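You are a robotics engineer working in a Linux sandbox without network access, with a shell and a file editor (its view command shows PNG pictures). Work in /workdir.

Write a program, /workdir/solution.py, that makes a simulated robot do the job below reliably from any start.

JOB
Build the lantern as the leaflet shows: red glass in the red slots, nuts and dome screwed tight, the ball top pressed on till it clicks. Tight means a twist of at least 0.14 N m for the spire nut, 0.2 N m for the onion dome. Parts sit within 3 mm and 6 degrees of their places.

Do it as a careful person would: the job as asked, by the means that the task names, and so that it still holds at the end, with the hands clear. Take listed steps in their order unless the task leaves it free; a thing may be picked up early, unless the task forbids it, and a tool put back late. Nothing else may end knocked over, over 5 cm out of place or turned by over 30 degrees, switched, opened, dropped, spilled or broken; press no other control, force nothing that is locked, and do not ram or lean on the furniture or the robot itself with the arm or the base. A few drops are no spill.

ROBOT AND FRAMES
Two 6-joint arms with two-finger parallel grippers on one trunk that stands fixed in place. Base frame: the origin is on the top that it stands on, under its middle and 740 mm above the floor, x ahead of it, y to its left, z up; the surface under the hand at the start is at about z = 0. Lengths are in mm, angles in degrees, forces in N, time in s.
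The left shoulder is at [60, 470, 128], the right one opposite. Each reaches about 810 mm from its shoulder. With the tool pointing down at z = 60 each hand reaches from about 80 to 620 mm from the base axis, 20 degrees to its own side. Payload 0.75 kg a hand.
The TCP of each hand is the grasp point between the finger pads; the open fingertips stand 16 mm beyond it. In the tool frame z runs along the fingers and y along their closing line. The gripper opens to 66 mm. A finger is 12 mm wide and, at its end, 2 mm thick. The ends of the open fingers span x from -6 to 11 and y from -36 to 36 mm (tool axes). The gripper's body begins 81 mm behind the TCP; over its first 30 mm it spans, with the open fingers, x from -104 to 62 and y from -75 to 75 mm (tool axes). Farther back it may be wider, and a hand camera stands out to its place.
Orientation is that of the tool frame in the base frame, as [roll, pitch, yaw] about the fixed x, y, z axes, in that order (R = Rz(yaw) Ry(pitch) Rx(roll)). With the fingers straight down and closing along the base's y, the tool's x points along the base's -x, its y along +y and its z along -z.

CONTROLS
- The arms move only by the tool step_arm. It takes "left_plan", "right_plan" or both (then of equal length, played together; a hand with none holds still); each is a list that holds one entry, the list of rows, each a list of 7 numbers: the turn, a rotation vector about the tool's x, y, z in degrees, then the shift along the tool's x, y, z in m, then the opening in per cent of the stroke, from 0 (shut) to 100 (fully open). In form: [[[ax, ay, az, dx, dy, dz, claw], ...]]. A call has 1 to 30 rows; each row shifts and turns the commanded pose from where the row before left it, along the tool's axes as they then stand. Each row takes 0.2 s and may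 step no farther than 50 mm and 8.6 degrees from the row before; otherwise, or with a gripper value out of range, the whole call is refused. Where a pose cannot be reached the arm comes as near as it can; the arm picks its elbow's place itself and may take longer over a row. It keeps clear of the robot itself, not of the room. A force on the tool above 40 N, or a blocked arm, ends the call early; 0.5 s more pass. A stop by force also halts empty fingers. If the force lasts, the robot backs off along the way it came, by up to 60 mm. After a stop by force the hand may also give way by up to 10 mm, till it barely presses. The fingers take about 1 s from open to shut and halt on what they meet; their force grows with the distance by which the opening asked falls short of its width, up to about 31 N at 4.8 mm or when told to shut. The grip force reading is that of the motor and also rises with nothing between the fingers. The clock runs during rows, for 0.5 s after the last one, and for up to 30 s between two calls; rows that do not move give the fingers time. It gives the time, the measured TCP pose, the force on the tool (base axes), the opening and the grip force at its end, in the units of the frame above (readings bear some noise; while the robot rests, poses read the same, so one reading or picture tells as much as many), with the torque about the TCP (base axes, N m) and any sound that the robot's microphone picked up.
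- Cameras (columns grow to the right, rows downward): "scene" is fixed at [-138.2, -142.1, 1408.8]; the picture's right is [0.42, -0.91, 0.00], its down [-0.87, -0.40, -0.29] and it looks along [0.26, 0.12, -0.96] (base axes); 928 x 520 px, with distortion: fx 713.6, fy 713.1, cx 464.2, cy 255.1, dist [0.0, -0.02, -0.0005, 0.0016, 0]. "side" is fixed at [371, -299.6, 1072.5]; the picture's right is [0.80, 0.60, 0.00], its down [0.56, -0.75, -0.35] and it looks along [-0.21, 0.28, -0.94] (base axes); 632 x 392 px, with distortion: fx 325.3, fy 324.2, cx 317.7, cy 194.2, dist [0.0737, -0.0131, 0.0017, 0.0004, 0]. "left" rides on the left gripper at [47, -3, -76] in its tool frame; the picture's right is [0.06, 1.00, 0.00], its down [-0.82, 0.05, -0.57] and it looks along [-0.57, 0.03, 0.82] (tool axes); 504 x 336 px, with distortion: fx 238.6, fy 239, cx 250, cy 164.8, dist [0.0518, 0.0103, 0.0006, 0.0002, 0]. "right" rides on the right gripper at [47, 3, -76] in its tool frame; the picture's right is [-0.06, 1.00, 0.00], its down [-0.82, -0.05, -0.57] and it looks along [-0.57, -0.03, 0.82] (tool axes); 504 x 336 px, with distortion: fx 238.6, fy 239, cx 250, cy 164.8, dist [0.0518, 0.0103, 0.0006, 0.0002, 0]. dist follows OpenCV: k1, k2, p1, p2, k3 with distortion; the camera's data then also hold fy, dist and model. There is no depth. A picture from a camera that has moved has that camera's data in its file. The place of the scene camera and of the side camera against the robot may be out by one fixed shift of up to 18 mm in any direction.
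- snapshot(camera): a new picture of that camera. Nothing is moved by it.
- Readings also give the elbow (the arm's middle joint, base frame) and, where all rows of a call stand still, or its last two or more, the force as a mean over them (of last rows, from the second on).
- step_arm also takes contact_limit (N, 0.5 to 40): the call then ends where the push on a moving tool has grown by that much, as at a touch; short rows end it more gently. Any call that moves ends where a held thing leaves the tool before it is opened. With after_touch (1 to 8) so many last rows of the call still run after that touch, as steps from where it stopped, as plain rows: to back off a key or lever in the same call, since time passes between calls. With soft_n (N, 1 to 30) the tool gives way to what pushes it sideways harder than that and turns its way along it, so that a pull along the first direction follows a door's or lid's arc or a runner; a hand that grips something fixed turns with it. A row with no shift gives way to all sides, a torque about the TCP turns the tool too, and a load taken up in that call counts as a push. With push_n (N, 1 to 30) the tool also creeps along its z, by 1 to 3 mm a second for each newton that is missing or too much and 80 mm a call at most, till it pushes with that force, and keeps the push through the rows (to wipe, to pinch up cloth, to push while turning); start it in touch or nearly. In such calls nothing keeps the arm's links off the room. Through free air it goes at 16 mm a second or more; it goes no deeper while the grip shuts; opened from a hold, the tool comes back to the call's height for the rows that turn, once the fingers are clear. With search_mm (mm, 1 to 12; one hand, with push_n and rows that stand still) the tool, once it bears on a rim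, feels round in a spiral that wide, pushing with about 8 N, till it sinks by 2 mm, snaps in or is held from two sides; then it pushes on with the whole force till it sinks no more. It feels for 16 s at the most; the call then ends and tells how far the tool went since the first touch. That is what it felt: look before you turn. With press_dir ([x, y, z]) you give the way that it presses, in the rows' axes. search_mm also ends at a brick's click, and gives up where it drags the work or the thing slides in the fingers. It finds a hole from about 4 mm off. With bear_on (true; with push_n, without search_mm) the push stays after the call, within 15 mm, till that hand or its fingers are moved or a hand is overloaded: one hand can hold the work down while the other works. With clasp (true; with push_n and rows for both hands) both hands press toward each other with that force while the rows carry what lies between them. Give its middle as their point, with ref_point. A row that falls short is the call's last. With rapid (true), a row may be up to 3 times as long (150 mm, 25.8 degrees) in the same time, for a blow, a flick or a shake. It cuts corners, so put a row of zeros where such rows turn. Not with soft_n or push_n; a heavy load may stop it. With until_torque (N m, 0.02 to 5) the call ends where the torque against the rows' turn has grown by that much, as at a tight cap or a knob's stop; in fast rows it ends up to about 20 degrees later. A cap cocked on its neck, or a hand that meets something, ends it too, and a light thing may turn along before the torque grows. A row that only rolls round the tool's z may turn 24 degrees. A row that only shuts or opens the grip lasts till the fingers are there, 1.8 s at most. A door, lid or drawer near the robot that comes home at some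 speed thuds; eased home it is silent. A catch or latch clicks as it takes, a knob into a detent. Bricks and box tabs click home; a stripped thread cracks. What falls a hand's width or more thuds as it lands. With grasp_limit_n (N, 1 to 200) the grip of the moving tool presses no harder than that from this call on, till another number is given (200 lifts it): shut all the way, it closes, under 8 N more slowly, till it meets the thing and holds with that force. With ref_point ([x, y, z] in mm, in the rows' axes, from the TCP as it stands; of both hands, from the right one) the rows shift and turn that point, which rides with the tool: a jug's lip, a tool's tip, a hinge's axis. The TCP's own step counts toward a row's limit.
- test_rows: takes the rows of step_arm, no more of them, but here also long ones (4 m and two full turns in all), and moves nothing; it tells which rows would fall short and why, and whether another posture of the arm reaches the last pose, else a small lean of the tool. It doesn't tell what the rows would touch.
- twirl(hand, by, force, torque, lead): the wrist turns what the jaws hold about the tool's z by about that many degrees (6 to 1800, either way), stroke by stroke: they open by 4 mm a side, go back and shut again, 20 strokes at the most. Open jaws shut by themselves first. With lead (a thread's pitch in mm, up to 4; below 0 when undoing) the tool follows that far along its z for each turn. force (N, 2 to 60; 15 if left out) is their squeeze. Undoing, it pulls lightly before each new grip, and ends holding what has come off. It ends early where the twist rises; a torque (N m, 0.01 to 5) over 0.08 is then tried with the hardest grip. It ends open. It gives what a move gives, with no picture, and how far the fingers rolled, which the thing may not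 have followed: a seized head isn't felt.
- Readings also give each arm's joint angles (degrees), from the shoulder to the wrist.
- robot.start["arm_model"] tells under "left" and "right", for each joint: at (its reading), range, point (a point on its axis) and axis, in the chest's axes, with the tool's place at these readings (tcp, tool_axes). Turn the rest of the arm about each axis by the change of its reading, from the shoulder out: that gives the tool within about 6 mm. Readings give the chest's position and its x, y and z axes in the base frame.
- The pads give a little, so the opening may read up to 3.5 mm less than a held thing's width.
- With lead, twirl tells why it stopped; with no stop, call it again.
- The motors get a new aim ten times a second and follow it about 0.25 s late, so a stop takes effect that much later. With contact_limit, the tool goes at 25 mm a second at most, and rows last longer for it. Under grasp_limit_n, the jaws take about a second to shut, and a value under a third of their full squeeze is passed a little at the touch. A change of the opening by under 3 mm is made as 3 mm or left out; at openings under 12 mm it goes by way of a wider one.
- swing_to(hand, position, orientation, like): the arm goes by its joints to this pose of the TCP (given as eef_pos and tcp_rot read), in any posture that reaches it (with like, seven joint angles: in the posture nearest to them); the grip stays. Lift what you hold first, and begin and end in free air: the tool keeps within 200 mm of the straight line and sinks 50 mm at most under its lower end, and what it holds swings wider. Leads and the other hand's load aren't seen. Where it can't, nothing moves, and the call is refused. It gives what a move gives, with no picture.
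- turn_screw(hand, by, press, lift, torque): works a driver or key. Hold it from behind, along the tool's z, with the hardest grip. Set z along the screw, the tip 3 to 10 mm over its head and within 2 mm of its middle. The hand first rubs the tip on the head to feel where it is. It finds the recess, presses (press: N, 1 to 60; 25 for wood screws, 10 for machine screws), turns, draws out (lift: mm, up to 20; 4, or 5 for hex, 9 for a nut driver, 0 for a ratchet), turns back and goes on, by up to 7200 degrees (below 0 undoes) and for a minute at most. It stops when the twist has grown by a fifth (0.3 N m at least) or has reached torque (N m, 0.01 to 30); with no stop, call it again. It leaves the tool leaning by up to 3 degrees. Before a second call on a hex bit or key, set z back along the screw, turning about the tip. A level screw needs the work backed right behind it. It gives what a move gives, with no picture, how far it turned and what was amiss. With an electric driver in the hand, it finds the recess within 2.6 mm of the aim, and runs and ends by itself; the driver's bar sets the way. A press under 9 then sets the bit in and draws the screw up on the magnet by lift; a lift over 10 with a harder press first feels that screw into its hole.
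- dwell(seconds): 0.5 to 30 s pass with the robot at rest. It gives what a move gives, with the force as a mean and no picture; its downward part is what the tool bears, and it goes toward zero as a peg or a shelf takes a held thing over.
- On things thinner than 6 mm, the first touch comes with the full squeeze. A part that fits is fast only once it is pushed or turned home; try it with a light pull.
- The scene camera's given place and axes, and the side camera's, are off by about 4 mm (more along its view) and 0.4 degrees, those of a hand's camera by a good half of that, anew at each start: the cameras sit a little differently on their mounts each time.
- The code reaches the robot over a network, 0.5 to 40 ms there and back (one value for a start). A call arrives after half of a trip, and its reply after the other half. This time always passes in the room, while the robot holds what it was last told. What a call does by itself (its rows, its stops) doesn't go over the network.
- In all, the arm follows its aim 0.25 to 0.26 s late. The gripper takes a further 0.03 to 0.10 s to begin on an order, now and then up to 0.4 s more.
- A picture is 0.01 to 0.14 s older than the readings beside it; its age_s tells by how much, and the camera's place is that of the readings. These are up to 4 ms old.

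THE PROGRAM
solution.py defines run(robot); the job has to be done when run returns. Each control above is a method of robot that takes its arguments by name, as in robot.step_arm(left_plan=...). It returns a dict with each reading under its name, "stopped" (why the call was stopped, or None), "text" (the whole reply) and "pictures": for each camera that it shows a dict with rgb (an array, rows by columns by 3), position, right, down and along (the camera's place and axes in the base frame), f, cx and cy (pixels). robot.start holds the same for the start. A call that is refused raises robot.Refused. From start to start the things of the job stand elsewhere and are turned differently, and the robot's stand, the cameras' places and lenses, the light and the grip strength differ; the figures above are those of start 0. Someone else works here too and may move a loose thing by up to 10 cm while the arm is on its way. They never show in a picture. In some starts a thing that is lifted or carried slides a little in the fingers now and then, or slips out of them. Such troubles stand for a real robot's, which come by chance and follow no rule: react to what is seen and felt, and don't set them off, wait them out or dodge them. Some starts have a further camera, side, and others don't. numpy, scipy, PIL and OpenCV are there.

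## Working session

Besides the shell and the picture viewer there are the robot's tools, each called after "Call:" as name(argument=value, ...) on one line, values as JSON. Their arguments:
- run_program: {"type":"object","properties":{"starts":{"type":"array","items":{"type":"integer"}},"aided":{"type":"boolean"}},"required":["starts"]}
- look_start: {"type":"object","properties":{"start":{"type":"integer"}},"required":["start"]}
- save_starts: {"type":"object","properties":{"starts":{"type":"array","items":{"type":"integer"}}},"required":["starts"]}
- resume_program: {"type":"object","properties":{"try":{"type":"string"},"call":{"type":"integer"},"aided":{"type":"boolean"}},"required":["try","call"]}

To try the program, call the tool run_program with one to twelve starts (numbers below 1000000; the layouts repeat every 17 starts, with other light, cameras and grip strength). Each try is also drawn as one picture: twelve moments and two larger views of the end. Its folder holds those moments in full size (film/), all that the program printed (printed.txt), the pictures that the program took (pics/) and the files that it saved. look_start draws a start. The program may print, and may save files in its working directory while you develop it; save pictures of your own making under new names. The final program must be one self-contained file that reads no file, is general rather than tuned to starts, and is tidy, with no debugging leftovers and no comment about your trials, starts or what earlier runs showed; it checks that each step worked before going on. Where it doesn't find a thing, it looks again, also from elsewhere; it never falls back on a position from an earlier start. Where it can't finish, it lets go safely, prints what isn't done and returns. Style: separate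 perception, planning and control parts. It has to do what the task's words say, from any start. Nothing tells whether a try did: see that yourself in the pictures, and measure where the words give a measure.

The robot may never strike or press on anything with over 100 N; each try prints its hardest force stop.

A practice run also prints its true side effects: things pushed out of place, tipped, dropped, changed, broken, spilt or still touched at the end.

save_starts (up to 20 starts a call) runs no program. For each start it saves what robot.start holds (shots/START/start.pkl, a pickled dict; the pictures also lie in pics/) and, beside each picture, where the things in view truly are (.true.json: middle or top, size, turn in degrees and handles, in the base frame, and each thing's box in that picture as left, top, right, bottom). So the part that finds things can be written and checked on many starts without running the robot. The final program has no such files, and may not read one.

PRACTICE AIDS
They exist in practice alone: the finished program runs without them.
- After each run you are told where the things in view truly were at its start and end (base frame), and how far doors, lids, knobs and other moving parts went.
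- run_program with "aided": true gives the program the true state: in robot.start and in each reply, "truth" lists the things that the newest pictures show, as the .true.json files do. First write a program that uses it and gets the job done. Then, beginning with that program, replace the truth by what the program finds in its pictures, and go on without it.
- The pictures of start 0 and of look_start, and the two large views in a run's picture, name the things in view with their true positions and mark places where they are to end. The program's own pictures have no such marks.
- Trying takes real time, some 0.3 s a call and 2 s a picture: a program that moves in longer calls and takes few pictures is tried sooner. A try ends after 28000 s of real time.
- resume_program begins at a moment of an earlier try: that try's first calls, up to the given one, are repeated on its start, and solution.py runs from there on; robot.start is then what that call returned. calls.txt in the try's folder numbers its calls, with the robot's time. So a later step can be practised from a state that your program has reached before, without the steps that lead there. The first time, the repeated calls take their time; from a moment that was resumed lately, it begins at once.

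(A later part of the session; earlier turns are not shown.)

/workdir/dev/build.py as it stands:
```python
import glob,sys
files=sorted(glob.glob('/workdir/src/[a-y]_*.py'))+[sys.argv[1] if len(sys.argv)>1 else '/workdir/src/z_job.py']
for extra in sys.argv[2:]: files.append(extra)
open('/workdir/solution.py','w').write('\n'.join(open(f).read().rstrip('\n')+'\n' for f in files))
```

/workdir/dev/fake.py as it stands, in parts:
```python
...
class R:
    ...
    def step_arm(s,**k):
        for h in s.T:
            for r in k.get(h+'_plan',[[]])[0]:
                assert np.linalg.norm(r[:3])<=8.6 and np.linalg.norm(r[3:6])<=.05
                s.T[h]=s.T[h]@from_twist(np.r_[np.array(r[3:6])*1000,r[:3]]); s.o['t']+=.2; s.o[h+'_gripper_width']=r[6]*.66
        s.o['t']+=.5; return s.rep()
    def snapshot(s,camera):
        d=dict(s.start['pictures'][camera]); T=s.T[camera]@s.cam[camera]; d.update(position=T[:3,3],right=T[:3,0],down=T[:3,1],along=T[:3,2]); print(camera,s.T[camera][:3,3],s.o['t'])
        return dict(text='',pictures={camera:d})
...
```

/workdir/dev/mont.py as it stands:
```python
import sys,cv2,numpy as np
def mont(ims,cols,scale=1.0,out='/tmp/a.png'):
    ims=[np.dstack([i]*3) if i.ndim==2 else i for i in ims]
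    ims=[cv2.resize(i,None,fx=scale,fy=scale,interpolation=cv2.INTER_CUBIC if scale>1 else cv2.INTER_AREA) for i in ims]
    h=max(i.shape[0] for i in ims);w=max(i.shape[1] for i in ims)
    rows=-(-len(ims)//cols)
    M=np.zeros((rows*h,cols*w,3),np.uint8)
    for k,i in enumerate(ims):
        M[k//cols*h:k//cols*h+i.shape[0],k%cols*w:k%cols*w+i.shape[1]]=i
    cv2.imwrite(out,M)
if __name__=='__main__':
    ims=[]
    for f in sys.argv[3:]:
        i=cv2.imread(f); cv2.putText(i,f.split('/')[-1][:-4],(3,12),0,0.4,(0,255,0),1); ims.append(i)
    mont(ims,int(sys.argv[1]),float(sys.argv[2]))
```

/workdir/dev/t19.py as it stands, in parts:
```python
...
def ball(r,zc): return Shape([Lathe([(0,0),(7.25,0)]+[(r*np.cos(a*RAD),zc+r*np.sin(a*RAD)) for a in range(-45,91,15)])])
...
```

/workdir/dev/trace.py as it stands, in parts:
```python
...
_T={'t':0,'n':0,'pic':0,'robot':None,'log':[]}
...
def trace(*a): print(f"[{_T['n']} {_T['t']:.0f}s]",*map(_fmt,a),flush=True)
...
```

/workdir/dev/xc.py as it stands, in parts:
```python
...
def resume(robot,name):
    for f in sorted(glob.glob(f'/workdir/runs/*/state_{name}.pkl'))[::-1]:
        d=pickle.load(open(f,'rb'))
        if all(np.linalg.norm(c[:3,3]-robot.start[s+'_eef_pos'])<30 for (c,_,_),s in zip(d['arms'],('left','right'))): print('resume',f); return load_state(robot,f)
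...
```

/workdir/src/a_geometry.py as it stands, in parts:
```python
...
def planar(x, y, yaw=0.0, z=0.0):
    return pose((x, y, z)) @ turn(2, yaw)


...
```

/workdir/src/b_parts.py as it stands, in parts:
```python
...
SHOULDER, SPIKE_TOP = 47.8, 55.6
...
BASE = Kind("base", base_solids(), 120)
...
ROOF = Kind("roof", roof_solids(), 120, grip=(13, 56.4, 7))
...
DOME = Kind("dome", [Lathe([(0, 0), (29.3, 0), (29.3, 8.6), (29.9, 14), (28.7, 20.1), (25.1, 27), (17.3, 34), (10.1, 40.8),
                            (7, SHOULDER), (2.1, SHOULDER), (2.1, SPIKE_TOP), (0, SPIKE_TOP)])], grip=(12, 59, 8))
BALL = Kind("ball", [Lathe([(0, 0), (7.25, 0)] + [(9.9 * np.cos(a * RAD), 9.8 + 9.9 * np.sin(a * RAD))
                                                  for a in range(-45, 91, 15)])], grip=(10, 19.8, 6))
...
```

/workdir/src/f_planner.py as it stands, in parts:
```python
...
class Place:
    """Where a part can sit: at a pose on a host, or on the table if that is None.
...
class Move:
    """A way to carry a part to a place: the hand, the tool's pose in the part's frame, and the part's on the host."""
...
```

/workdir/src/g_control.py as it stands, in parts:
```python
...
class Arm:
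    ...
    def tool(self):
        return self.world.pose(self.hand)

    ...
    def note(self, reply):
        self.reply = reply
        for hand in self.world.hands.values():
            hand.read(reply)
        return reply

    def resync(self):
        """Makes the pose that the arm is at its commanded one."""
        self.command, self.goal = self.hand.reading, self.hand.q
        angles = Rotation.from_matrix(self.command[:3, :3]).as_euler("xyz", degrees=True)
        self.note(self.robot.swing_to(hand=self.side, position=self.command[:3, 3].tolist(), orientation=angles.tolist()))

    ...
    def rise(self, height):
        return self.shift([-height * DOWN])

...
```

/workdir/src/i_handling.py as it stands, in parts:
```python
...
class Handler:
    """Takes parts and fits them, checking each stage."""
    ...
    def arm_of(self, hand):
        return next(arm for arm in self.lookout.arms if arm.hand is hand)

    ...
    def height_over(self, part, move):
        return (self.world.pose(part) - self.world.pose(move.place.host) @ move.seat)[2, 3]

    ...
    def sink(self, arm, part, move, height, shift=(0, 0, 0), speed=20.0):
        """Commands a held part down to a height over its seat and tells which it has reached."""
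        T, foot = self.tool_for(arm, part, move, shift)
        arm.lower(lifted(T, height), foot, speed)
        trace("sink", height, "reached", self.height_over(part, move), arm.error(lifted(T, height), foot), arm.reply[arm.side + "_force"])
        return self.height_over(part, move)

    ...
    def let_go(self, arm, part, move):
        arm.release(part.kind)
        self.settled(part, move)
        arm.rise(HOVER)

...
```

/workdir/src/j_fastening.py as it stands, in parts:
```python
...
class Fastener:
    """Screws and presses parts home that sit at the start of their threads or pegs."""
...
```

View /workdir/runs/016_start5/film.png

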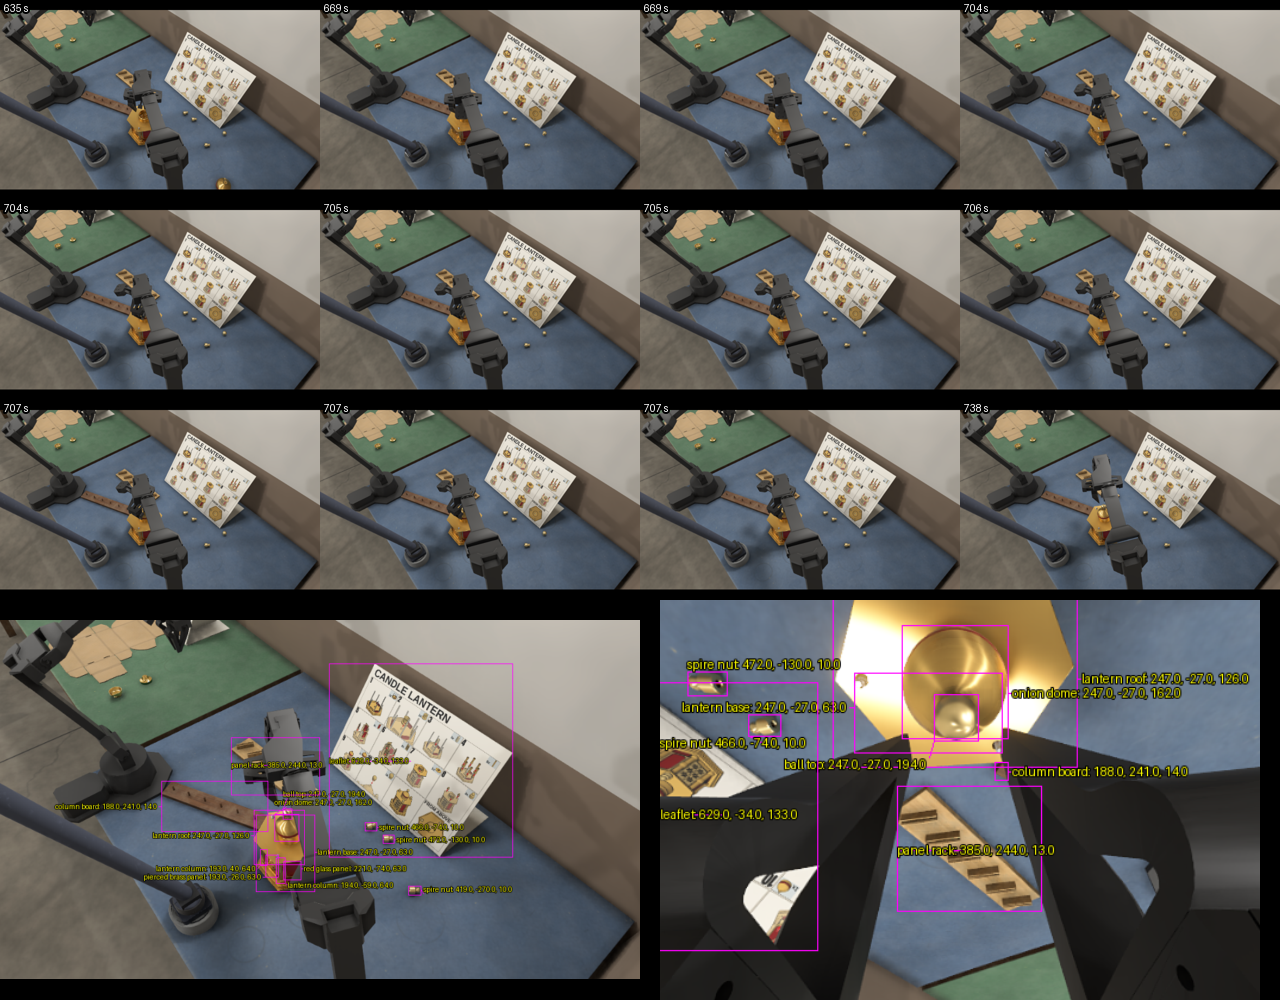

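```bash
cd /workdir; cat > dev/x7.py <<'E'
def full(name):
    return [(t['centre'],t['size'],t['foot_top_z'],t['tilt']) for t in _T.get('truth',[]) if name in t['name']]
def run(robot):
    L,ex=resume(robot,'ballover'); W=L.world; H=Handler(L); F=Fastener(H)
    of=lambda k:[t for t in W.things if t.kind is k]; base=of(BASE)[0]; roof=of(ROOF)[0]; dome=of(DOME)[0]; ball=of(BALL)[0]
    goal=Place(dome,planar(0,0,0,SHOULDER),SPIKE_TOP-SHOULDER,stop=2)
    arm=H.arm_of(ball.parent); move=Move(0,arm.hand,None,goal,ex['seat'])
    def st(tag):
        robot.snapshot(camera=arm.side); trace(tag,H.height_over(ball,move),arm.tool[:3,3],arm.reply['right_force'],full('ball'),full('onion'),full('roof'))
    robot.dwell(seconds=0.5)
    for h in (6,3,0): H.sink(arm,ball,move,h); st(h)
    for f in (8,14,20,25,30):
        arm.note(robot.step_arm(right_plan=[[[0,0,0,0,0,0,0]]*10],push_n=f)); st(f'push {f}')
    arm.resync(); st('resync')
    arm.rise(4); st('pull4')
    arm.rise(8); st('pull8')
    H.let_go(arm,ball,move); st('end')
E
cat dev/xc.py dev/x7.py > /tmp/m.py; python3 dev/build.py /tmp/m.py dev/state.py dev/trace.py
```

```text
(no output)
```

Call:
resume_program(try="016_start5", call=611, aided=true)

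```text
start 5: the program ran to its end; ended at 751 s after 26 calls; force stops 2, the hardest at 40 N; side effects: none; picture: runs/017_start5/film.png
truly, at the start (base frame, mm): lantern base middle [247.0, -27.0, 63.0], turned -89.0 degrees; candle socket middle [512.0, -415.0, 14.0], turned 11.0 degrees; short candle middle [388.0, -121.0, 29.0], turned -100.0 degrees; lantern column middle [130.0, 351.0, 60.0], turned -62.0 degrees; pierced brass panel middle [373.0, 370.0, 59.0], turned -24.0 degrees; lantern column middle [153.0, 307.0, 60.0], turned -62.0 degrees; red glass panel middle [388.0, 221.0, 59.0], turned -24.0 degrees; lantern column middle [176.0, 263.0, 60.0], turned -62.0 degrees; pierced brass panel middle [378.0, 320.0, 59.0], turned -24.0 degrees; lantern column middle [199.0, 219.0, 60.0], turned -62.0 degrees; red glass panel middle [394.0, 171.0, 59.0], turned -24.0 degrees; lantern column middle [223.0, 174.0, 60.0], turned -62.0 degrees; pierced brass panel middle [383.0, 270.0, 59.0], turned -24.0 degrees; lantern column middle [246.0, 130.0, 60.0], turned -62.0 degrees; red glass panel middle [399.0, 121.0, 59.0], turned -24.0 degrees; lantern roof middle [261.0, -277.0, 14.0], turned -84.0 degrees
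truly, at the end (base frame, mm): lantern base middle [247.0, -27.0, 63.0], turned -89.0 degrees; lantern column middle [246.0, 35.0, 64.0], turned -12.0 degrees; lantern column middle [193.0, 4.0, 64.0], turned -74.0 degrees; red glass panel middle [221.0, 20.0, 63.0], turned -149.0 degrees; pierced brass panel middle [193.0, -26.0, 63.0], turned -89.0 degrees; lantern column middle [194.0, -59.0, 64.0], turned -74.0 degrees; lantern column middle [247.0, -89.0, 64.0], turned -73.0 degrees; red glass panel middle [221.0, -74.0, 63.0], turned -29.0 degrees; lantern roof middle [247.0, -27.0, 126.0], turned -89.0 degrees; spire nut middle [472.0, -130.0, 10.0], turned -58.0 degrees; spire nut middle [466.0, -74.0, 10.0], turned -21.0 degrees; spire nut middle [419.0, -270.0, 10.0], turned -38.0 degrees; onion dome middle [247.0, -27.0, 162.0], turned -126.0 degrees; ball top middle [247.0, -27.0, 193.0], turned -88.0 degrees; column board middle [188.0, 241.0, 14.0], turned -62.0 degrees; panel rack middle [385.0, 244.0, 13.0], turned -84.0 degrees
2.54] [8.4, 20.4, 23.8] [([247.0, -28.0, 193.0], [20.0, 20.0, 22.0], [182.0, 204.0], 1)] [([247.0, -27.0, 162.0], [60.0, 60.0, 55.0], [134.0, 189.0], 0)] [([247.0, -27.0, 126.0], [160.0, 139.0, 28.0], [112.0, 140.0], 0)]
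[624 742s] push 20 -5.69 [253.94 -25.93 195.72] [6.3, 14.5, 29.6] [([247.0, -27.0, 193.0], [20.0, 20.0, 22.0], [182.0, 204.0], 0)] [([247.0, -27.0, 162.0], [60.0, 60.0, 55.0], [134.0, 189.0], 0)] [([247.0, -27.0, 126.0], [160.0, 139.0, 28.0], [112.0, 140.0], 0)]
[625 744s] REPLY step_arm stopped in row 8 (right hand): the force on the tool passed its limit at 40 N (the readings are from after the stop); the commanded pose is now the measured one
[626 744s] push 25 -5.94 [253.94 -25.82 195.48] [4.4, 12.2, 9.3] [([247.0, -27.0, 193.0], [20.0, 20.0, 22.0], [182.0, 204.0], 0)] [([247.0, -27.0, 162.0], [60.0, 60.0, 55.0], [134.0, 189.0], 0)] [([247.0, -27.0, 126.0], [160.0, 139.0, 28.0], [112.0, 140.0], 0)]
[627 746s] REPLY step_arm stopped in row 10 (right hand): the force on the tool passed its limit at 40 N (the readings are from after the stop); the commanded pose is now the measured one
[628 746s] push 30 -6.27 [254.07 -24.91 195.18] [3.8, 10.4, 7.8] [([247.0, -26.0, 193.0], [20.0, 20.0, 22.0], [182.0, 204.0], 0)] [([247.0, -26.0, 162.0], [60.0, 60.0, 55.0], [134.0, 189.0], 0)] [([247.0, -26.0, 126.0], [160.0, 139.0, 28.0], [112.0, 140.0], 0)]
[630 747s] resync -6.28 [254.17 -25.01 195.17] [-1.1, -2.3, 6.2] [([248.0, -26.0, 193.0], [20.0, 20.0, 22.0], [182.0, 204.0], 0)] [([247.0, -26.0, 162.0], [60.0, 60.0, 55.0], [134.0, 189.0], 0)] [([247.0, -26.0, 126.0], [160.0, 139.0, 28.0], [112.0, 140.0], 0)]
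[632 748s] pull4 -4.73 [253.75 -26.71 196.72] [-5.0, -10.5, -16.3] [([248.0, -28.0, 194.0], [20.0, 20.0, 22.0], [183.0, 206.0], 1)] [([247.0, -28.0, 163.0], [60.0, 60.0, 55.0], [135.0, 191.0], 1)] [([247.0, -28.0, 127.0], [160.0, 139.0, 28.0], [111.0, 143.0], 1)]
[634 749s] pull8 -0.05 [253.63 -27.42 201.4 ] [-5.1, -11.4, -18.0] [([247.0, -29.0, 199.0], [20.0, 20.0, 22.0], [188.0, 210.0], 1)] [([247.0, -28.0, 167.0], [60.0, 60.0, 55.0], [139.0, 196.0], 1)] [([247.0, -28.0, 132.0], [160.0, 139.0, 28.0], [116.0, 148.0], 1)]
[637 751s] end 0.00 [253.73 -26.64 248.75] [-7.6, -19.7, -10.9] [([247.0, -27.0, 193.0], [20.0, 20.0, 22.0], [182.0, 204.0], 0)] [([247.0, -27.0, 162.0], [60.0, 60.0, 55.0], [134.0, 189.0], 0)] [([247.0, -27.0, 126.0], [160.0, 139.0, 28.0], [112.0, 140.0], 0)]
[637 751s] CHECKPOINT end call 637
[637 751s] real 81.60 cpu 1.01
```

```bash
cd /workdir; head -16 runs/017_start5/printed.txt | cut -c1-330; python3 - <<'E'
import pickle
L=pickle.load(open('runs/017_start5/log.pkl','rb'))
for n,name,k,o in L[:8]:
    print(n,name,[x for x in o.keys() if not x.startswith(('left','right','chest'))], o['right_eef_pos'],o['right_force'],o['right_gripper_width'])
    print([l for l in o['text'].split('\n') if not l.startswith(('left','chest','right_'))])
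E
```

```text
resume /workdir/runs/016_start5/state_ballover.pkl
[613 733s] sink 6 reached 2.71 [-0.07 -0.14 -3.29 -0.01  0.26 -0.04] [9.2, 22.6, 12.5]
[614 733s] 6 2.71 [254.65 -23.57 203.94] [9.2, 22.6, 12.5] [([247.0, -27.0, 194.0], [20.0, 20.0, 22.0], [183.0, 206.0], 1)] [([247.0, -27.0, 162.0], [60.0, 60.0, 55.0], [134.0, 189.0], 0)] [([247.0, -27.0, 126.0], [160.0, 139.0, 28.0], [112.0, 140.0], 0)]
[615 733s] sink 3 reached 2.62 [-0.11 -0.32 -0.38  0.34  0.05 -0.05] [11.2, 25.4, 9.8]
[616 733s] 3 2.62 [254.55 -23.85 203.87] [11.2, 25.4, 9.8] [([247.0, -27.0, 194.0], [20.0, 20.0, 22.0], [183.0, 206.0], 1)] [([247.0, -27.0, 162.0], [60.0, 60.0, 55.0], [134.0, 189.0], 0)] [([247.0, -27.0, 126.0], [160.0, 139.0, 28.0], [112.0, 140.0], 0)]
[617 734s] sink 0 reached 2.64 [-0.21 -0.44  2.64  0.56  0.04 -0.06] [10.9, 25.1, 10.8]
[618 734s] 0 2.64 [254.45 -24.05 203.89] [10.9, 25.1, 10.8] [([247.0, -27.0, 194.0], [20.0, 20.0, 22.0], [183.0, 206.0], 1)] [([247.0, -27.0, 162.0], [60.0, 60.0, 55.0], [134.0, 189.0], 0)] [([247.0, -27.0, 126.0], [160.0, 139.0, 28.0], [112.0, 140.0], 0)]
[620 737s] push 8 2.30 [254.44 -24.7  203.63] [9.9, 22.6, 18.4] [([247.0, -28.0, 194.0], [20.0, 20.0, 22.0], [183.0, 206.0], 2)] [([247.0, -27.0, 162.0], [60.0, 60.0, 55.0], [134.0, 189.0], 0)] [([247.0, -27.0, 126.0], [160.0, 139.0, 28.0], [112.0, 140.0], 0)]
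[621 739s] REPLY step_arm heard: snap
[622 739s] push 14 1.17 [253.93 -24.77 202.54] [8.4, 20.4, 23.8] [([247.0, -28.0, 193.0], [20.0, 20.0, 22.0], [182.0, 204.0], 1)] [([247.0, -27.0, 162.0], [60.0, 60.0, 55.0], [134.0, 189.0], 0)] [([247.0, -27.0, 126.0], [160.0, 139.0, 28.0], [112.0, 140.0], 0)]
[624 742s] push 20 -5.69 [253.94 -25.93 195.72] [6.3, 14.5, 29.6] [([247.0, -27.0, 193.0], [20.0, 20.0, 22.0], [182.0, 204.0], 0)] [([247.0, -27.0, 162.0], [60.0, 60.0, 55.0], [134.0, 189.0], 0)] [([247.0, -27.0, 126.0], [160.0, 139.0, 28.0], [112.0, 140.0], 0)]
[625 744s] REPLY step_arm stopped in row 8 (right hand): the force on the tool passed its limit at 40 N (the readings are from after the stop); the commanded pose is now the measured one
[626 744s] push 25 -5.94 [253.94 -25.82 195.48] [4.4, 12.2, 9.3] [([247.0, -27.0, 193.0], [20.0, 20.0, 22.0], [182.0, 204.0], 0)] [([247.0, -27.0, 162.0], [60.0, 60.0, 55.0], [134.0, 189.0], 0)] [([247.0, -27.0, 126.0], [160.0, 139.0, 28.0], [112.0, 140.0], 0)]
[627 746s] REPLY step_arm stopped in row 10 (right hand): the force on the tool passed its limit at 40 N (the readings are from after the stop); the commanded pose is now the measured one
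[628 746s] push 30 -6.27 [254.07 -24.91 195.18] [3.8, 10.4, 7.8] [([247.0, -26.0, 193.0], [20.0, 20.0, 22.0], [182.0, 204.0], 0)] [([247.0, -26.0, 162.0], [60.0, 60.0, 55.0], [134.0, 189.0], 0)] [([247.0, -26.0, 126.0], [160.0, 139.0, 28.0], [112.0, 140.0], 0)]
[630 747s] resync -6.28 [254.17 -25.01 195.17] [-1.1, -2.3, 6.2] [([248.0, -26.0, 193.0], [20.0, 20.0, 22.0], [182.0, 204.0], 0)] [([247.0, -26.0, 162.0], [60.0, 60.0, 55.0], [134.0, 189.0], 0)] [([247.0, -26.0, 126.0], [160.0, 139.0, 28.0], [112.0, 140.0], 0)]
612 dwell ['stopped', 'text', 't'] [252.9, -27.7, 210.2] [1.8, 8.2, 6.9] 18.2
['t: 731.6']
613 step_arm ['stopped', 'text', 't'] [252.2, -27.5, 203.1] [9.2, 22.6, 12.5] 18.2
['t: 732.6', "right joints allow a turn about the tool's z of: [160.0, -180.0]"]
615 step_arm ['stopped', 'text', 't'] [252.1, -27.8, 203.0] [11.2, 25.4, 9.8] 18.2
['t: 733.3', "right joints allow a turn about the tool's z of: [160.0, -180.0]"]
617 step_arm ['stopped', 'text', 't'] [252.0, -28.0, 203.0] [10.9, 25.1, 10.8] 18.2
['t: 734.1', "right joints allow a turn about the tool's z of: [160.0, -180.0]"]
619 step_arm ['stopped', 'text', 't'] [252.0, -28.7, 202.6] [9.9, 22.6, 18.4] 18.2
['t: 736.6', "right joints allow a turn about the tool's z of: [160.0, -180.0]"]
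621 step_arm ['stopped', 'text', 't', 'heard'] [251.5, -28.8, 201.4] [8.4, 20.4, 23.8] 18.2
['t: 739.2', "right joints allow a turn about the tool's z of: [160.0, -180.0]", 'heard: snap']
623 step_arm ['stopped', 'text', 't'] [251.5, -30.0, 194.5] [6.3, 14.5, 29.6] 15.8
['t: 741.7', "right joints allow a turn about the tool's z of: [160.0, -180.0]"]
625 step_arm ['stopped', 'text', 't', 'stops so far', 'stopped in row 8 (right hand)'] [251.5, -29.9, 194.2] [4.4, 12.2, 9.3] 15.8
['t: 743.8', "right joints allow a turn about the tool's z of: [160.0, -180.0]", 'stops so far: 1, the hardest at 40 N', 'stopped in row 8 (right hand): the force on the tool passed its limit at 40 N (the readings are from after the stop); the commanded pose is now the measured one']
```

```bash
cd /workdir; grep -E "tighten|regrip|screwed|move " runs/015_start5/printed.txt | cut -c1-200; cat dev/lib.py | head -95; cat dev/t27.py
```

```text
[513 0s] move nut right 1.72 tilt -42.00 direct False [ 395.   -200.      0.33]
[536 666s] move nut right 3.21 tilt 0.00 direct True [252.52  35.9  115.81]
[567 700s] regrip 4.77 [ 0.5  -0.17 19.39]
[584 718s] regrip 4.24 [ 1.23  0.1  18.76]
[599 736s] regrip 3.41 [-0.09  0.16 19.82]
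[615 753s] regrip 2.51 [-0.02  0.25 18.99]
[632 772s] regrip 1.78 [-0.46 -0.   18.92]
[648 791s] regrip 0.59 [ 0.13  0.05 18.58]
[664 808s] regrip -0.09 [-0.37  0.2  20.09]
[672 816s] regrip -1.23 [ 3.3  -0.19 19.11]
[681 822s] tighten [0.16 0.17 0.21 0.16 0.14 0.15 0.19 0.21] 17.80
[684 825s] screwed -0.88
[684 825s] move nut right 1.47 tilt -90.00 direct False [ 374.62 -160.53    9.5 ]
[711 855s] move nut right 5.50 tilt -58.00 direct False [ 365.   -170.      2.94]
[730 878s] move nut right 1.96 tilt 0.00 direct True [199.73 -57.38 115.91]
[761 912s] regrip 4.67 [ 0.12  0.17 19.24]
[777 930s] regrip 3.98 [ 1.13  0.17 18.29]
[794 948s] regrip 3.12 [ 1.93  0.11 18.87]
[811 966s] regrip 2.37 [ 0.99  0.33 18.73]
[827 984s] regrip 1.35 [ 0.84  0.45 17.66]
[840 999s] regrip 0.42 [ 0.02  0.23 17.81]
[857 1017s] regrip -0.54 [-0.86  0.27 18.04]
[865 1025s] regrip -0.59 [ 2.27 -0.64 18.9 ]
[874 1031s] tighten [0.21 0.19 0.19 0.17 0.03 0.17 0.1  0.22] 17.80
[881 1039s] regrip -0.70 [-0.18  0.36 19.4 ]
[890 1047s] regrip -0.71 [ 3.16 -0.25 18.58]
[899 1053s] tighten [0.2  0.14 0.22 0.15 0.09 0.13 0.15 0.13] 17.80
[906 1061s] regrip -0.80 [-0.01  0.44 18.47]
[915 1069s] regrip -0.39 [ 3.94 -0.48 18.15]
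[924 1076s] tighten [0.19 0.11 0.21 0.15 0.1  0.2  0.13 0.11] 17.80
[930 1083s] regrip -0.66 [ 0.17  0.23 18.96]
[938 1090s] regrip -0.48 [ 2.83 -0.38 18.73]
[947 1097s] tighten [0.2  0.15 0.23 0.16 0.09 0.19 0.17 0.14] 17.80
[950 1099s] screwed -0.04
[950 1099s] move nut right 1.57 tilt -90.00 direct False [ 374.39 -145.3     9.5 ]
[969 1124s] move nut right 5.09 tilt -58.00 direct False [ 365.   -170.      2.94]
[992 1150s] move nut right 2.30 tilt 0.00 direct True [307.22 -56.62 116.27]
[1023 1184s] regrip 4.62 [ 0.43  0.52 17.89]
[1039 1201s] regrip 3.81 [ 0.34  0.32 21.19]
[1052 1217s] regrip 2.56 [ 0.76  0.26 17.14]
[1067 1234s] regrip 1.78 [ 0.27 -0.09 19.08]
[1080 1249s] regrip 1.08 [ 0.41 -0.01 18.1 ]
[1097 1268s] regrip 0.20 [ 1.02 -0.06 18.94]
[1113 1286s] regrip -0.90 [-0.06  0.43 17.53]
[1120 1293s] regrip -0.36 [ 2.82 -0.44 18.04]
[1129 1299s] tighten [0.21 0.17 0.12 0.21 0.14 0.12 0.1  0.2 ] 17.80
[1135 1306s] regrip -0.96 [ 0.35 -0.07 18.02]
[1142 1313s] regrip -0.54 [ 2.65 -0.19 19.2 ]
[1151 1320s] tighten [0.16 0.19 0.15 0.18 0.25 0.13 0.16 0.21] 17.80
[1154 1322s] screwed -0.05
[1154 1322s] move dome right 1.12 tilt 0.00 direct True [252.8  -25.26 131.71]
import glob,os,pickle,json,time,sys
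def trace(*a): print(*a)
def trace_fit(*a): pass
for f in sorted(glob.glob('/workdir/src/[a-y]_*.py')): exec(compile(open(f).read(),f,'exec'))
from mont import mont
np.set_printoptions(linewidth=200,suppress=True,precision=2)
def campose(d):
    u,_,v=np.linalg.svd(np.array([d['right'],d['down'],d['along']]).T); return pose(d['position'],u@v)
def loadpic(f):
    d=json.load(open(f[:-4]+'.json')); d['rgb']=cv2.imread(f)[...,::-1].copy(); return d
def draw(pic,items,s=2,crop=None,others=[],gamma=1,sp=3):
    im=cv2.resize((255*(pic.rgb[...,::-1]/255)**gamma).astype(np.uint8),None,fx=s,fy=s,interpolation=cv2.INTER_CUBIC)
    for i,(sh,T) in enumerate(items):
        o=Outline(pic,sh,T,others+items[:i]+items[i+1:],sp)
        for p,t in zip(o.pixels,o.on_table): cv2.circle(im,tuple(((p+.5)*s*16-8).astype(int)),10 if s<4 else 16,(0,255,0) if t else (255,0,255),-1,cv2.LINE_AA,4)
    if crop is not None:
        x0,y0,x1,y1=[max(0,int(c*s)) for c in crop]; im=im[y0:y1,x0:x1]
    return im
def tune(make,x0,views,steps,rounds=3,cov=np.diag([2,2,2,.7,.7,.7])**2):
    """views: list of [pic,T,others]; coordinate search on sharp edge score."""
    x=dict(x0)
    def score(x,update=False):
        sh=make(**x); t=0
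        for v in views:
            f=refine(v[0],sh,v[1],cov if len(v)<4 else v[3],v[2],np.zeros(6))
            if f is None: continue
            t+=f.match
            if update: v[1]=f.T
        return t/len(views)
    for r in range(rounds):
        score(x,True)
        for k,st in steps.items():
            st=st/(1.4**r); ds=np.array([-1,0,1.])*st; sc=[score({**x,k:x[k]+d}) for d in ds]
            a,b,_=np.polyfit(ds,sc,2); x[k]=round(x[k]+(np.clip(-b/2/a,-st,st) if a<0 else ds[np.argmax(sc)]),2)
        print({k:float(v) for k,v in x.items()},round(score(x,True),3),flush=True)
    return x
def mkview(W,e):
    h=W.hands[e['h']]; h.read(e['o']); return View(h,e['pic'])
def calib(s,run='004'):
    st=pickle.load(open(f'/workdir/shots/{s}/start.pkl','rb')); W=World(st)
    L=pickle.load(open(f'/workdir/runs/{run}_start{s}/log.pkl','rb'))
    t=[t for t in json.load(open(f'/workdir/shots/{s}/pics/000_scene.true.json'))['things'] if 'base' in t['name']][0]
    B=W.add(BASE); W.put(B,None,planar(*t['centre'][:2],t['yaw']+60),[3,3,.5,0.05,0.05,2]); V=[]
    for e in L:
        if e['kind']=='pic' and e['h'] in W.hands:
            v=mkview(W,e); V.append(v)
            if e['tag']=='base':
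                f=W.fit(v,B); W.absorb(v,B,f); v.cost=f.cost
    return W,V
def load_run(run):
    """World with calibrated errors and all views of a try."""
    s=int(run.split('start')[1]); D=f'/workdir/runs/{run}'
    st=pickle.load(open(f'/workdir/shots/{s%17}/start.pkl','rb'))
    for h in('left','right'): st['pictures'][h]=loadpic(f'{D}/pics/000_{h}.png')
    W=World(st); base=W.add(BASE); x,P,rest=pickle.load(open(D+'/w.pkl','rb')); n=len(W.x); W.x=x[:n].copy(); W.P=P[:n,:n].copy(); base.rest=rest; base.lost=False
    V=[]
    for f in sorted(glob.glob(D+'/pics/*.png')):
        h=f[:-4].split('_')[-1]
        if h in W.hands and '/000_' not in f: v=View(W.hands[h],loadpic(f)); v.width=66; v.n=f.split('/')[-1][:3]; V.append(v)
    return W,base,V
def topview(a): return np.ascontiguousarray((np.clip(a,0,1)*255).astype(np.uint8).transpose(1,0,*range(2,a.ndim))[::-1,::-1])
def joint_log(run,state=None):
    """per hand: list of (n, t, q_cmd rows, q_read, width, options)"""
    s=int(run.split('start')[1].split('_')[0]); st=pickle.load(open(f'/workdir/shots/{s%17}/start.pkl','rb')); W=World(st)
    L=pickle.load(open(f'/workdir/runs/{run}/log.pkl','rb')); out={'left':[],'right':[]}; cmd={}
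    if state: cmd=dict(zip(('left','right'),[a[0] for a in pickle.load(open('/workdir/runs/'+state,'rb'))['arms']]))
    for n,name,k,o in L:
        for h,H in W.hands.items():
            if name=='swing_to' and k['hand']==h: cmd[h]=pose(k['position'],Rotation.from_euler('xyz',k['orientation'],degrees=True).as_matrix())
            if name=='step_arm' and h+'_plan' in k and h in cmd:
                qs=[H.kinematics.joints(cmd[h])]
                for r in k[h+'_plan'][0]:
                    cmd[h]=cmd[h]@from_twist(np.r_[np.array(r[3:6])*1000,r[:3]]); qs.append(H.kinematics.joints(cmd[h]))
                H.read(o)
                if not o['stopped'] and all(q is not None for q in qs): out[h].append((n,o['t'],np.array(qs),H.q.copy(),H.width,o))
    return out,W
_T={'n':0}
exec(open('/workdir/dev/state.py').read())
def load_views(W,run,ns=None):
    D=f'/workdir/runs/{run}'; V={}
    log={n:o for n,_,_,o in pickle.load(open(D+'/log.pkl','rb'))}
    calls=[int(l.split()[0]) for l in open(D+'/calls.txt') if 'snapshot' in l]
    files=sorted([f for f in glob.glob(D+'/pics/*.png') if '/000_' not in f],key=lambda f:int(f.split('/')[-1].split('_')[0]))
    for n,f in zip(calls[::-1],files[::-1]):
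        h=f[:-4].split('_')[-1]
        if h in W.hands and (ns is None or n in ns):
            v=View(W.hands[h],loadpic(f)); v.n=n; v.width=log[max(k for k in log if k<=n)][h+'_gripper_width']; V[n]=v
    return V
def crop_at(W,v,t,r=28,s=7,shape=None,T=None,dots=True):
    T=W.relative(t,v.hand.camera,v) if T is None else T; sh=shape or t.kind.shape; c=v.picture.project(carry(T,sh.centre)[None])[0]
    return draw(v.picture,[(sh,T)] if dots else [],s,(c[0]-r,c[1]-r,c[0]+r,c[1]+r),gamma=.8)
from lib import *
L,ex=load_state(None,'/workdir/runs/015_start5/state_nuts.pkl'); W=L.world
V=load_views(W,'015_start5',range(680,1190)); dome=[t for t in W.things if t.kind is DOME][0]; ball=[t for t in W.things if t.kind is BALL][0]
ims=[]
for t,k in ((dome,3),(ball,4)):
    c=[]
    for n,v in V.items():
        T=W.relative(t,v.hand.camera,v); p=carry(T,t.kind.shape.centre)
        if p[2]>30 and v.picture.inside(v.picture.project(p[None]),25)[0] and len(Outline(v.picture,t.kind.shape,T,W.in_view(v,[t])).local)>25 and n<1165: c.append((np.linalg.norm(p),n))
    for d,n in sorted(c)[:k]:
        v=V[n]; f=W.fit(v,t,level_spread(np.eye(4),2,1)); print(n,d,f.match); r=1.0*t.kind.shape.radius*238/d; s=int(190/r)+1
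        ims.append(cv2.resize(crop_at(W,v,t,r,s,T=f.T),(380,380)))
mont(ims,4)
```

```bash
cd /workdir; grep -hE "placed|held False" runs/007*/printed.txt runs/009*/printed.txt runs/010*/printed.txt runs/015*/printed.txt | cut -c1-120; grep -hE "sink -4" runs/007*/printed.txt runs/009*/printed.txt runs/010*/printed.txt | cut -c1-50 | awk '{printf "%s ",$6}'; echo; grep -h gripped runs/007_start2/printed.txt runs/007_start0/printed.txt | head -3;  for k in base "column rack" "panel rack" column panel; do echo $k; grep -hE "fit [0-9]+ $k match" runs/007*/printed.txt runs/009*/printed.txt runs/010*/printed.txt runs/015*/printed.txt | sed 's/.*match //' | awk '{print $1"/"$3}' | sort | head -24 | tr '\n' ' '; echo; done; grep -hE "None|LOOSE" runs/007*/printed.txt runs/009*/printed.txt runs/010*/printed.txt runs/015*/printed.txt | cut -c1-130 | head -40
```

```text
[116 211s] placed socket True [ 0.12 -0.01  2.73 -0.66 -0.18  0.  ]
[144 244s] placed candle True [-0.36 -0.11  5.01  0.14 -0.04  0.  ]
[174 276s] placed column True [ 0.45 -0.01 -1.69 -0.09  0.6  -0.  ]
[202 310s] placed column False [0. 0. 0. 0. 0. 0.]
[230 343s] placed column True [-0.46 -0.35 -0.98  0.02  0.26  0.  ]
[252 368s] placed column True [ 0.36 -0.95  1.06 -0.2   0.74  0.  ]
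[277 394s] placed column True [ 0.1  -0.28 -2.3   0.74  0.15 -0.  ]
[303 423s] placed column True [ 0.13 -0.52 -0.43 -0.14  0.21  0.  ]
[130 236s] placed socket True [ 0.22  0.19  1.45  0.32  0.19 -0.  ]
[124 200s] placed socket True [-0.01  0.06  1.74 -0.45 -0.41 -0.  ]
[148 228s] placed candle True [ 0.4  -0.2   4.84 -0.18  0.06 -0.  ]
[172 256s] placed column True [ 0.65 -0.02 -1.3   0.43  0.43 -0.  ]
[207 296s] placed column True [ 0.47 -0.48 -2.16  0.21  0.5  -0.  ]
[235 328s] placed column True [ 0.34 -0.31 -0.28 -0.05 -0.45 -0.  ]
[259 352s] placed column True [ 1.05  0.33 -0.28 -0.03 -0.89 -0.  ]
[284 378s] placed column True [ 0.13 -0.09 -1.94  0.11 -0.8  -0.  ]
[307 405s] placed column True [-0.7   0.47 -1.45  0.01  0.51 -0.  ]
[336 434s] placed panel True [-0.36 -2.88  2.65 -2.05 -0.31  0.24]
[363 461s] placed panel True [ 0.54 -0.11  0.37  2.48  0.31 -0.49]
[388 489s] placed panel True [-0.63 -0.3   3.1   0.23 -0.03  0.37]
[412 517s] placed panel True [ 0.12  1.7   0.2  -1.27  0.02  0.57]
[438 550s] placed panel True [-0.05 -0.52 -1.12 -0.58 -0.05 -1.05]
[465 581s] placed panel True [ 0.51 -0.39 -0.22 -0.13  0.38 -0.09]
[492 609s] placed panel True [ 0.68  0.76 -0.59 -1.77  0.46 -0.11]
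[513 635s] placed roof True [ 0.05 -0.04 -0.52 -0.26 -0.19 -0.04]
[532 662s] placed nut True [ 1.79  1.15  0.26 -0.03  0.18 -0.  ]
[536 666s] placed nut True [ 0.38  0.03  0.02  0.05 -0.12 -0.  ]
[711 855s] placed nut True [ 0.36  4.27  1.07 -1.24  0.03 -0.  ]
[730 878s] placed nut True [-2.23 -1.05  0.11  0.03 -0.05 -0.  ]
[969 1124s] placed nut True [ 0.37  4.32 -0.92 -2.07  0.03 -0.  ]
[992 1150s] placed nut True [-2.31 -0.36  0.07  0.11 -0.09 -0.  ]
2.19 2.94 3.52 1.32 0.50 0.53 0.44 0.57 0.80 0.56 -0.89 
[115 218s] gripped socket 29.70 26.60
[100 194s] gripped socket 29.40 30.90
[130 229s] gripped candle 20.50 30.90
base
0.53/248 0.54/1127 0.56/935 0.57/1024 0.59/1014 0.59/229 0.59/259 0.60/69 0.60/812 0.61/1030 0.61/457 0.62/1089 0.63/1047 0.63/253 0.63/277 0.63/328 0.64/1050 0.64/241 0.64/892 0.65/1018 0.65/187 0.65/240 0.65/265 0.65/288 
column rack
0.37/198 0.43/129 0.57/178 0.59/112 0.60/74 0.64/149 0.66/97 0.67/61 0.67/71 0.69/122 0.70/126 0.70/140 0.71/73 0.72/127 0.73/117 0.74/89 0.77/124 0.77/127 0.81/103 0.87/165 0.88/76 0.91/69 0.91/88 0.94/42 
panel rack
0.66/272 0.68/170 0.71/153 0.72/217 0.72/310 0.73/84 0.75/251 0.77/464 0.78/106 0.78/446 0.78/477 0.78/509 0.79/176 0.79/480 0.80/177 0.80/416 0.80/418 0.80/500 0.81/108 0.82/192 0.82/225 0.83/216 0.85/170 0.93/48 
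column
0.53/169 0.55/212 0.56/164 0.56/166 0.56/169 0.58/109 0.59/132 0.59/139 0.61/171 0.61/182 0.61/186 0.61/190 0.62/107 0.62/118 0.62/164 0.63/118 0.63/120 0.63/132 0.63/173 0.64/138 0.65/176 0.66/110 0.66/174 0.66/186 
panel
0.46/74 0.48/95 0.65/57 0.66/71 0.72/80 0.74/74 0.76/45 0.76/86 0.77/83 0.79/106 0.79/108 0.81/77 0.81/85 0.82/43 0.82/51 0.82/52 0.82/67 0.82/94 0.83/106 0.83/95 0.84/64 0.85/138 0.85/140 0.86/86 
[202 310s] fit 202 column None
TypeError: cannot unpack non-iterable NoneType object
[505 628s] fit 505 base None
[518 647s] fit 518 nut match 0.71 n 105 cost 23.95 d [-1.57 -0.27  4.68  2.19  0.05  0.  ] LOOSE
[544 678s] fit 544 base None
[544 678s] fit 544 nut match 0.61 n 101 cost 3.66 d [ 0.79 -1.15  4.55  3.    2.41 -0.01] LOOSE
[548 680s] fit 548 base None
[669 813s] fit 669 base None
[758 909s] fit 758 base None
[772 925s] fit 772 base None
[788 943s] fit 788 base None
[805 961s] fit 805 base None
[822 979s] fit 822 base None
[838 997s] fit 838 base None
[851 1012s] fit 851 base None
[877 1035s] fit 877 base None
[902 1057s] fit 902 base None
[927 1080s] fit 927 base None
[1154 1322s] fit 1154 base None
[1170 1342s] fit 1170 base None
[1182 1351s] None
```

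```bash
cd /workdir; for s in 0 2 5; do grep -E -A28 "gripped socket" runs/007_start$s/printed.txt | grep -vE "settle|CHECK" | cut -c1-170 | head -14; echo; done; grep -E -A32 "gripped candle" runs/007_start5/printed.txt | grep -vE "settle|CHECK" | cut -c1-170 | head -14; grep -n "slide_on" -A22 runs/007_start5/solution.py | head -60
```

```text
[100 194s] gripped socket 29.40 30.90
[101 195s] lifted 29.40 [165.21  51.44  27.32]
[104 199s] fit 104 base match 0.64 n 892 cost 2.11 d [ 0.18 -0.01 -0.41  0.03 -0.02  0.01]
[104 199s] fit 104 socket match 0.81 n 191 cost 6.27 d [ 0.93  0.28  0.71 -0.26  0.   -0.  ]
[104 199s] held True 29.40 [ 0.69  0.06  0.67 -0.24 -0.03  0.01] spread 0.39
[111 205s] sink -4 reached 2.19 [ 0.59 -1.83  6.19 -0.1   0.01  0.  ] [1.9, -3.5, 10.0]
[112 208s] wriggle 1.50 1.30
[113 209s] sink -5 reached 1.30 [ 0.46 -1.03  6.3   0.09  0.06  0.  ] [-2.9, 5.1, 8.3]
[116 211s] fit 116 base match 0.65 n 1018 cost 2.47 d [ 0.06 -0.03  0.45 -0.04  0.    0.05]
[116 211s] fit 116 socket match 0.86 n 165 cost 2.39 d [ 0.12 -0.01  2.8  -0.66 -0.18  0.  ]
[116 211s] placed socket True [ 0.12 -0.01  2.73 -0.66 -0.18  0.  ]
[116 211s] move candle right 2.54 tilt 0.00 -0.00
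[119 220s] fit 119 candle match 0.96 n 74 cost 3.10 d [ 0.33 -0.38 -0.13  0.23 -0.19 -0.01]

[115 218s] gripped socket 29.70 26.60
[116 220s] lifted 29.70 [392.65 -95.6   27.76]
[119 225s] fit 119 base match 0.56 n 935 cost 7.80 d [-0.16 -0.53 -0.49  0.    0.06 -0.05]
[119 225s] fit 119 socket match 0.77 n 188 cost 3.58 d [ 0.45 -0.46  0.24  0.33 -0.16  0.  ]
[119 225s] held True 29.70 [ 0.33 -0.24  0.24  0.3  -0.17 -0.01] spread 0.39
[125 230s] sink -4 reached 2.94 [ 1.42  2.55  6.94  0.36 -0.21  0.29] [2.0, 3.1, 11.4]
[126 233s] wriggle 1.50 0.52
[127 233s] sink -5 reached 0.52 [ 0.9   0.11  5.52 -0.1  -0.    0.27] [-7.1, -15.4, 7.4]
[130 236s] fit 130 base match 0.59 n 1014 cost 3.80 d [ 0.15 -0.39 -0.13  0.03 -0.   -0.03]
[130 236s] fit 130 socket match 0.83 n 144 cost 0.77 d [ 0.23  0.2   1.49  0.32  0.19 -0.  ]
[130 236s] placed socket True [ 0.22  0.19  1.45  0.32  0.19 -0.  ]
[130 236s] real 276.87 cpu 39.73
Traceback (most recent call last):

[105 176s] gripped socket 29.40 23.30
[106 177s] lifted 29.40 [ 515.93 -415.49   24.99]
[110 186s] fit 110 base match 0.60 n 812 cost 11.56 d [-0.63  0.01 -0.73 -0.06  0.04  0.01]
[110 186s] fit 110 socket match 0.84 n 187 cost 2.47 d [ 0.41 -1.44  0.67 -0.6  -0.43 -0.02]
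[110 186s] held True 29.40 [ 0.32 -1.4   0.66 -0.61 -0.42 -0.03] spread 0.38
[119 194s] sink -4 reached 3.52 [ 0.84  3.19  7.52  0.5  -0.27  0.1 ] [3.7, 9.2, 10.7]
[120 196s] wriggle 1.50 0.21
[121 197s] sink -5 reached 0.21 [-0.04  0.72  5.21  0.12 -0.16 -0.01] [-4.0, -11.4, 5.8]
[124 200s] fit 124 base match 0.67 n 963 cost 2.07 d [-0.13 -0.03 -0.31  0.05  0.03 -0.05]
[124 200s] fit 124 socket match 0.89 n 150 cost 1.16 d [-0.01  0.06  1.79 -0.46 -0.41 -0.  ]
[124 200s] placed socket True [-0.01  0.06  1.74 -0.45 -0.41 -0.  ]
[124 200s] move candle right 1.10 tilt 10.00 0.17
[126 204s] fit 126 candle match 0.98 n 62 cost 2.32 d [ 0.07 -0.17  0.05  0.26 -0.11  2.09]
[130 207s] fit 130 candle match 0.96 n 94 cost 1.96 d [ 0.07  0.13 -0.06  0.2  -0.08  1.33]

[131 209s] gripped candle 20.80 22.80
[132 210s] lifted 20.80 [ 393.71 -122.85   24.2 ]
[135 216s] fit 135 base match 0.65 n 809 cost 1.26 d [ 0.17 -0.11 -0.14  0.04  0.   -0.01]
[135 216s] fit 135 candle match 0.81 n 87 cost 0.65 d [-0.42  0.06 -0.46  0.28 -0.04 -0.01]
[135 216s] held True 20.80 [-0.36  0.02 -0.46  0.28 -0.04 -0.01] spread 0.43
[144 223s] sink 12 reached 13.37 [-0.3   0.44  1.37  0.   -0.06  0.06] [4.0, 9.1, 4.9]
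[145 224s] sink -5 reached 4.07 [-0.04  1.03  9.07  0.58 -0.24  0.02] [7.6, 14.9, 16.6]
[148 228s] fit 148 base match 0.68 n 927 cost 0.44 d [ 0.09 -0.1   0.06 -0.   -0.01 -0.  ]
[148 228s] fit 148 candle match 0.89 n 53 cost 6.24 d [ 0.41 -0.2   4.96 -0.18  0.06 -0.  ]
[148 228s] placed candle True [ 0.4  -0.2   4.84 -0.18  0.06 -0.  ]
[148 228s] move column right 1.88 tilt 28.00 -0.47
[150 233s] fit 150 column rack match 0.73 n 117 cost 20.84 d [ 0.19 -1.7   0.51 -0.06 -0.05 -0.09]
[150 233s] fit 150 column match 0.78 n 108 cost 6.12 d [-0.18  0.13 -1.21 -0.59  0.15  0.02]
[154 237s] fit 154 column match 0.78 n 187 cost 1.05 d [-0.29 -0.19  0.02 -0.01  0.19 -0.01]
1568:    def slide_on(self, part, host, place, entry):
1569-        """Fits a part that simply slides down onto its place."""
1570-        move = plan_move(self.world, part, self.world.pose(host) @ place, entry + 25, TILTS, self.world.hands.values())
1571-        if move is None:
1572-            raise Failure(f"no arm can bring the {part.kind.name} to its place")
1573-        trace("move", part.kind.name, move.hand.side, move.cost, "tilt", 180 - angle_between(move.grip[:3, 2], -DOWN), move.grip[2, 0])
1574-        place = inverse(self.world.pose(host)) @ move.seat
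1575-        arm = self.take(move, part)
1576-        if part.kind is PANEL:
1577-            outward = pose(9 * unit(place[:3, 3] * (1, 1, 0)))
1578-            T, foot = self.tool_for(arm, part, self.world.pose(host) @ outward @ place)
1579-            arm.travel(lifted(T, entry + 20), still=0)
1580-            arm.settle(T, foot, [entry - 10, 26], (9, 9, 9))
1581-            self.check_held(arm, part, host)
1582-            entry = SLOT_TOP - PLATE_TOP
1583-            T, foot = self.tool_for(arm, part, self.world.pose(host) @ outward @ place)
1584-            arm.settle(T, foot, [entry + 10], (9, 9, 9))
1585-            T, foot = self.tool_for(arm, part, self.world.pose(host) @ place)
1586-            arm.settle(T, foot, (entry + 7, entry + 5, entry + 3), (0.6, 1.5, 1.0))
1587-        else:
1588-            self.bring_over(arm, part, host, place, entry)
1589-        seat = self.world.pose(host) @ place
1590-        first, inside = max(entry - 10, -5), max(entry - 4, 2)
--
1627:            try: return H.slide_on(part,*a)
1628-            except Missing as e:
1629-                trace(e); p=W.pose(part)[:3,3]; part.lost=True; L.find([part],[p])
1630-    attempt(of(SOCKET)[0],base,planar(0,0,0,PLATE_TOP),6); save_state(L,'socket',**ex)
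1631-    attempt(of(CANDLE)[0],base,planar(0,0,0,PLATE_TOP+6),22); save_state(L,'candle',**ex)
1632-    sh=W.hands['left'].kinematics.shoulder
1633-    order=sorted(range(6),key=lambda k:-np.linalg.norm((W.pose(base)@rod_place(k))[:2,3]-sh[:2]))
1634-    cols=sorted(of(COLUMN),key=lambda c:W.pose(c)[1,3])
1635-    for k,c in zip(order,cols):
1636-        attempt(c,base,rod_place(k,PLATE_TOP),(SHORT_ROD if k%2 else LONG_ROD)-PLATE_TOP); save_state(L,f'column{k}',**ex)
1637-
1638-
1639-
1640-def save_state(L,name,**extra):
1641-    W=L.world; nodes=[None]+list(W.hands.values())+W.things
1642-    d=dict(x=W.x,P=W.P,things=[(t.kind.name,nodes.index(t.parent),t.rest,t.lost) for t in W.things],walls=(W.far_wall,W.right_wall),
1643-           cams=[h.camera.rest for h in W.hands.values()],kin=[h.kinematics.__dict__ for h in W.hands.values()],arms=[(a.command,a.opening,a.trim) for a in L.arms],extra=extra,n=_T['n'])
1644-    pickle.dump(d,open(f'state_{name}.pkl','wb')); trace('CHECKPOINT',name,'call',_T['n'])
1645-def load_state(robot,path):
1646-    d=pickle.load(open(path,'rb')); s=int(path.split('start')[1].split('/')[0].split('_')[0])
1647-    L=Lookout.__new__(Lookout); W=L.world=World(pickle.load(open(f'/workdir/shots/{s%17}/start.pkl','rb')))
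1648-    kinds={k.name:k for k in globals().values() if isinstance(k,Kind)}
1649-    for t in d['things']: W.add(kinds[t[0]])
```

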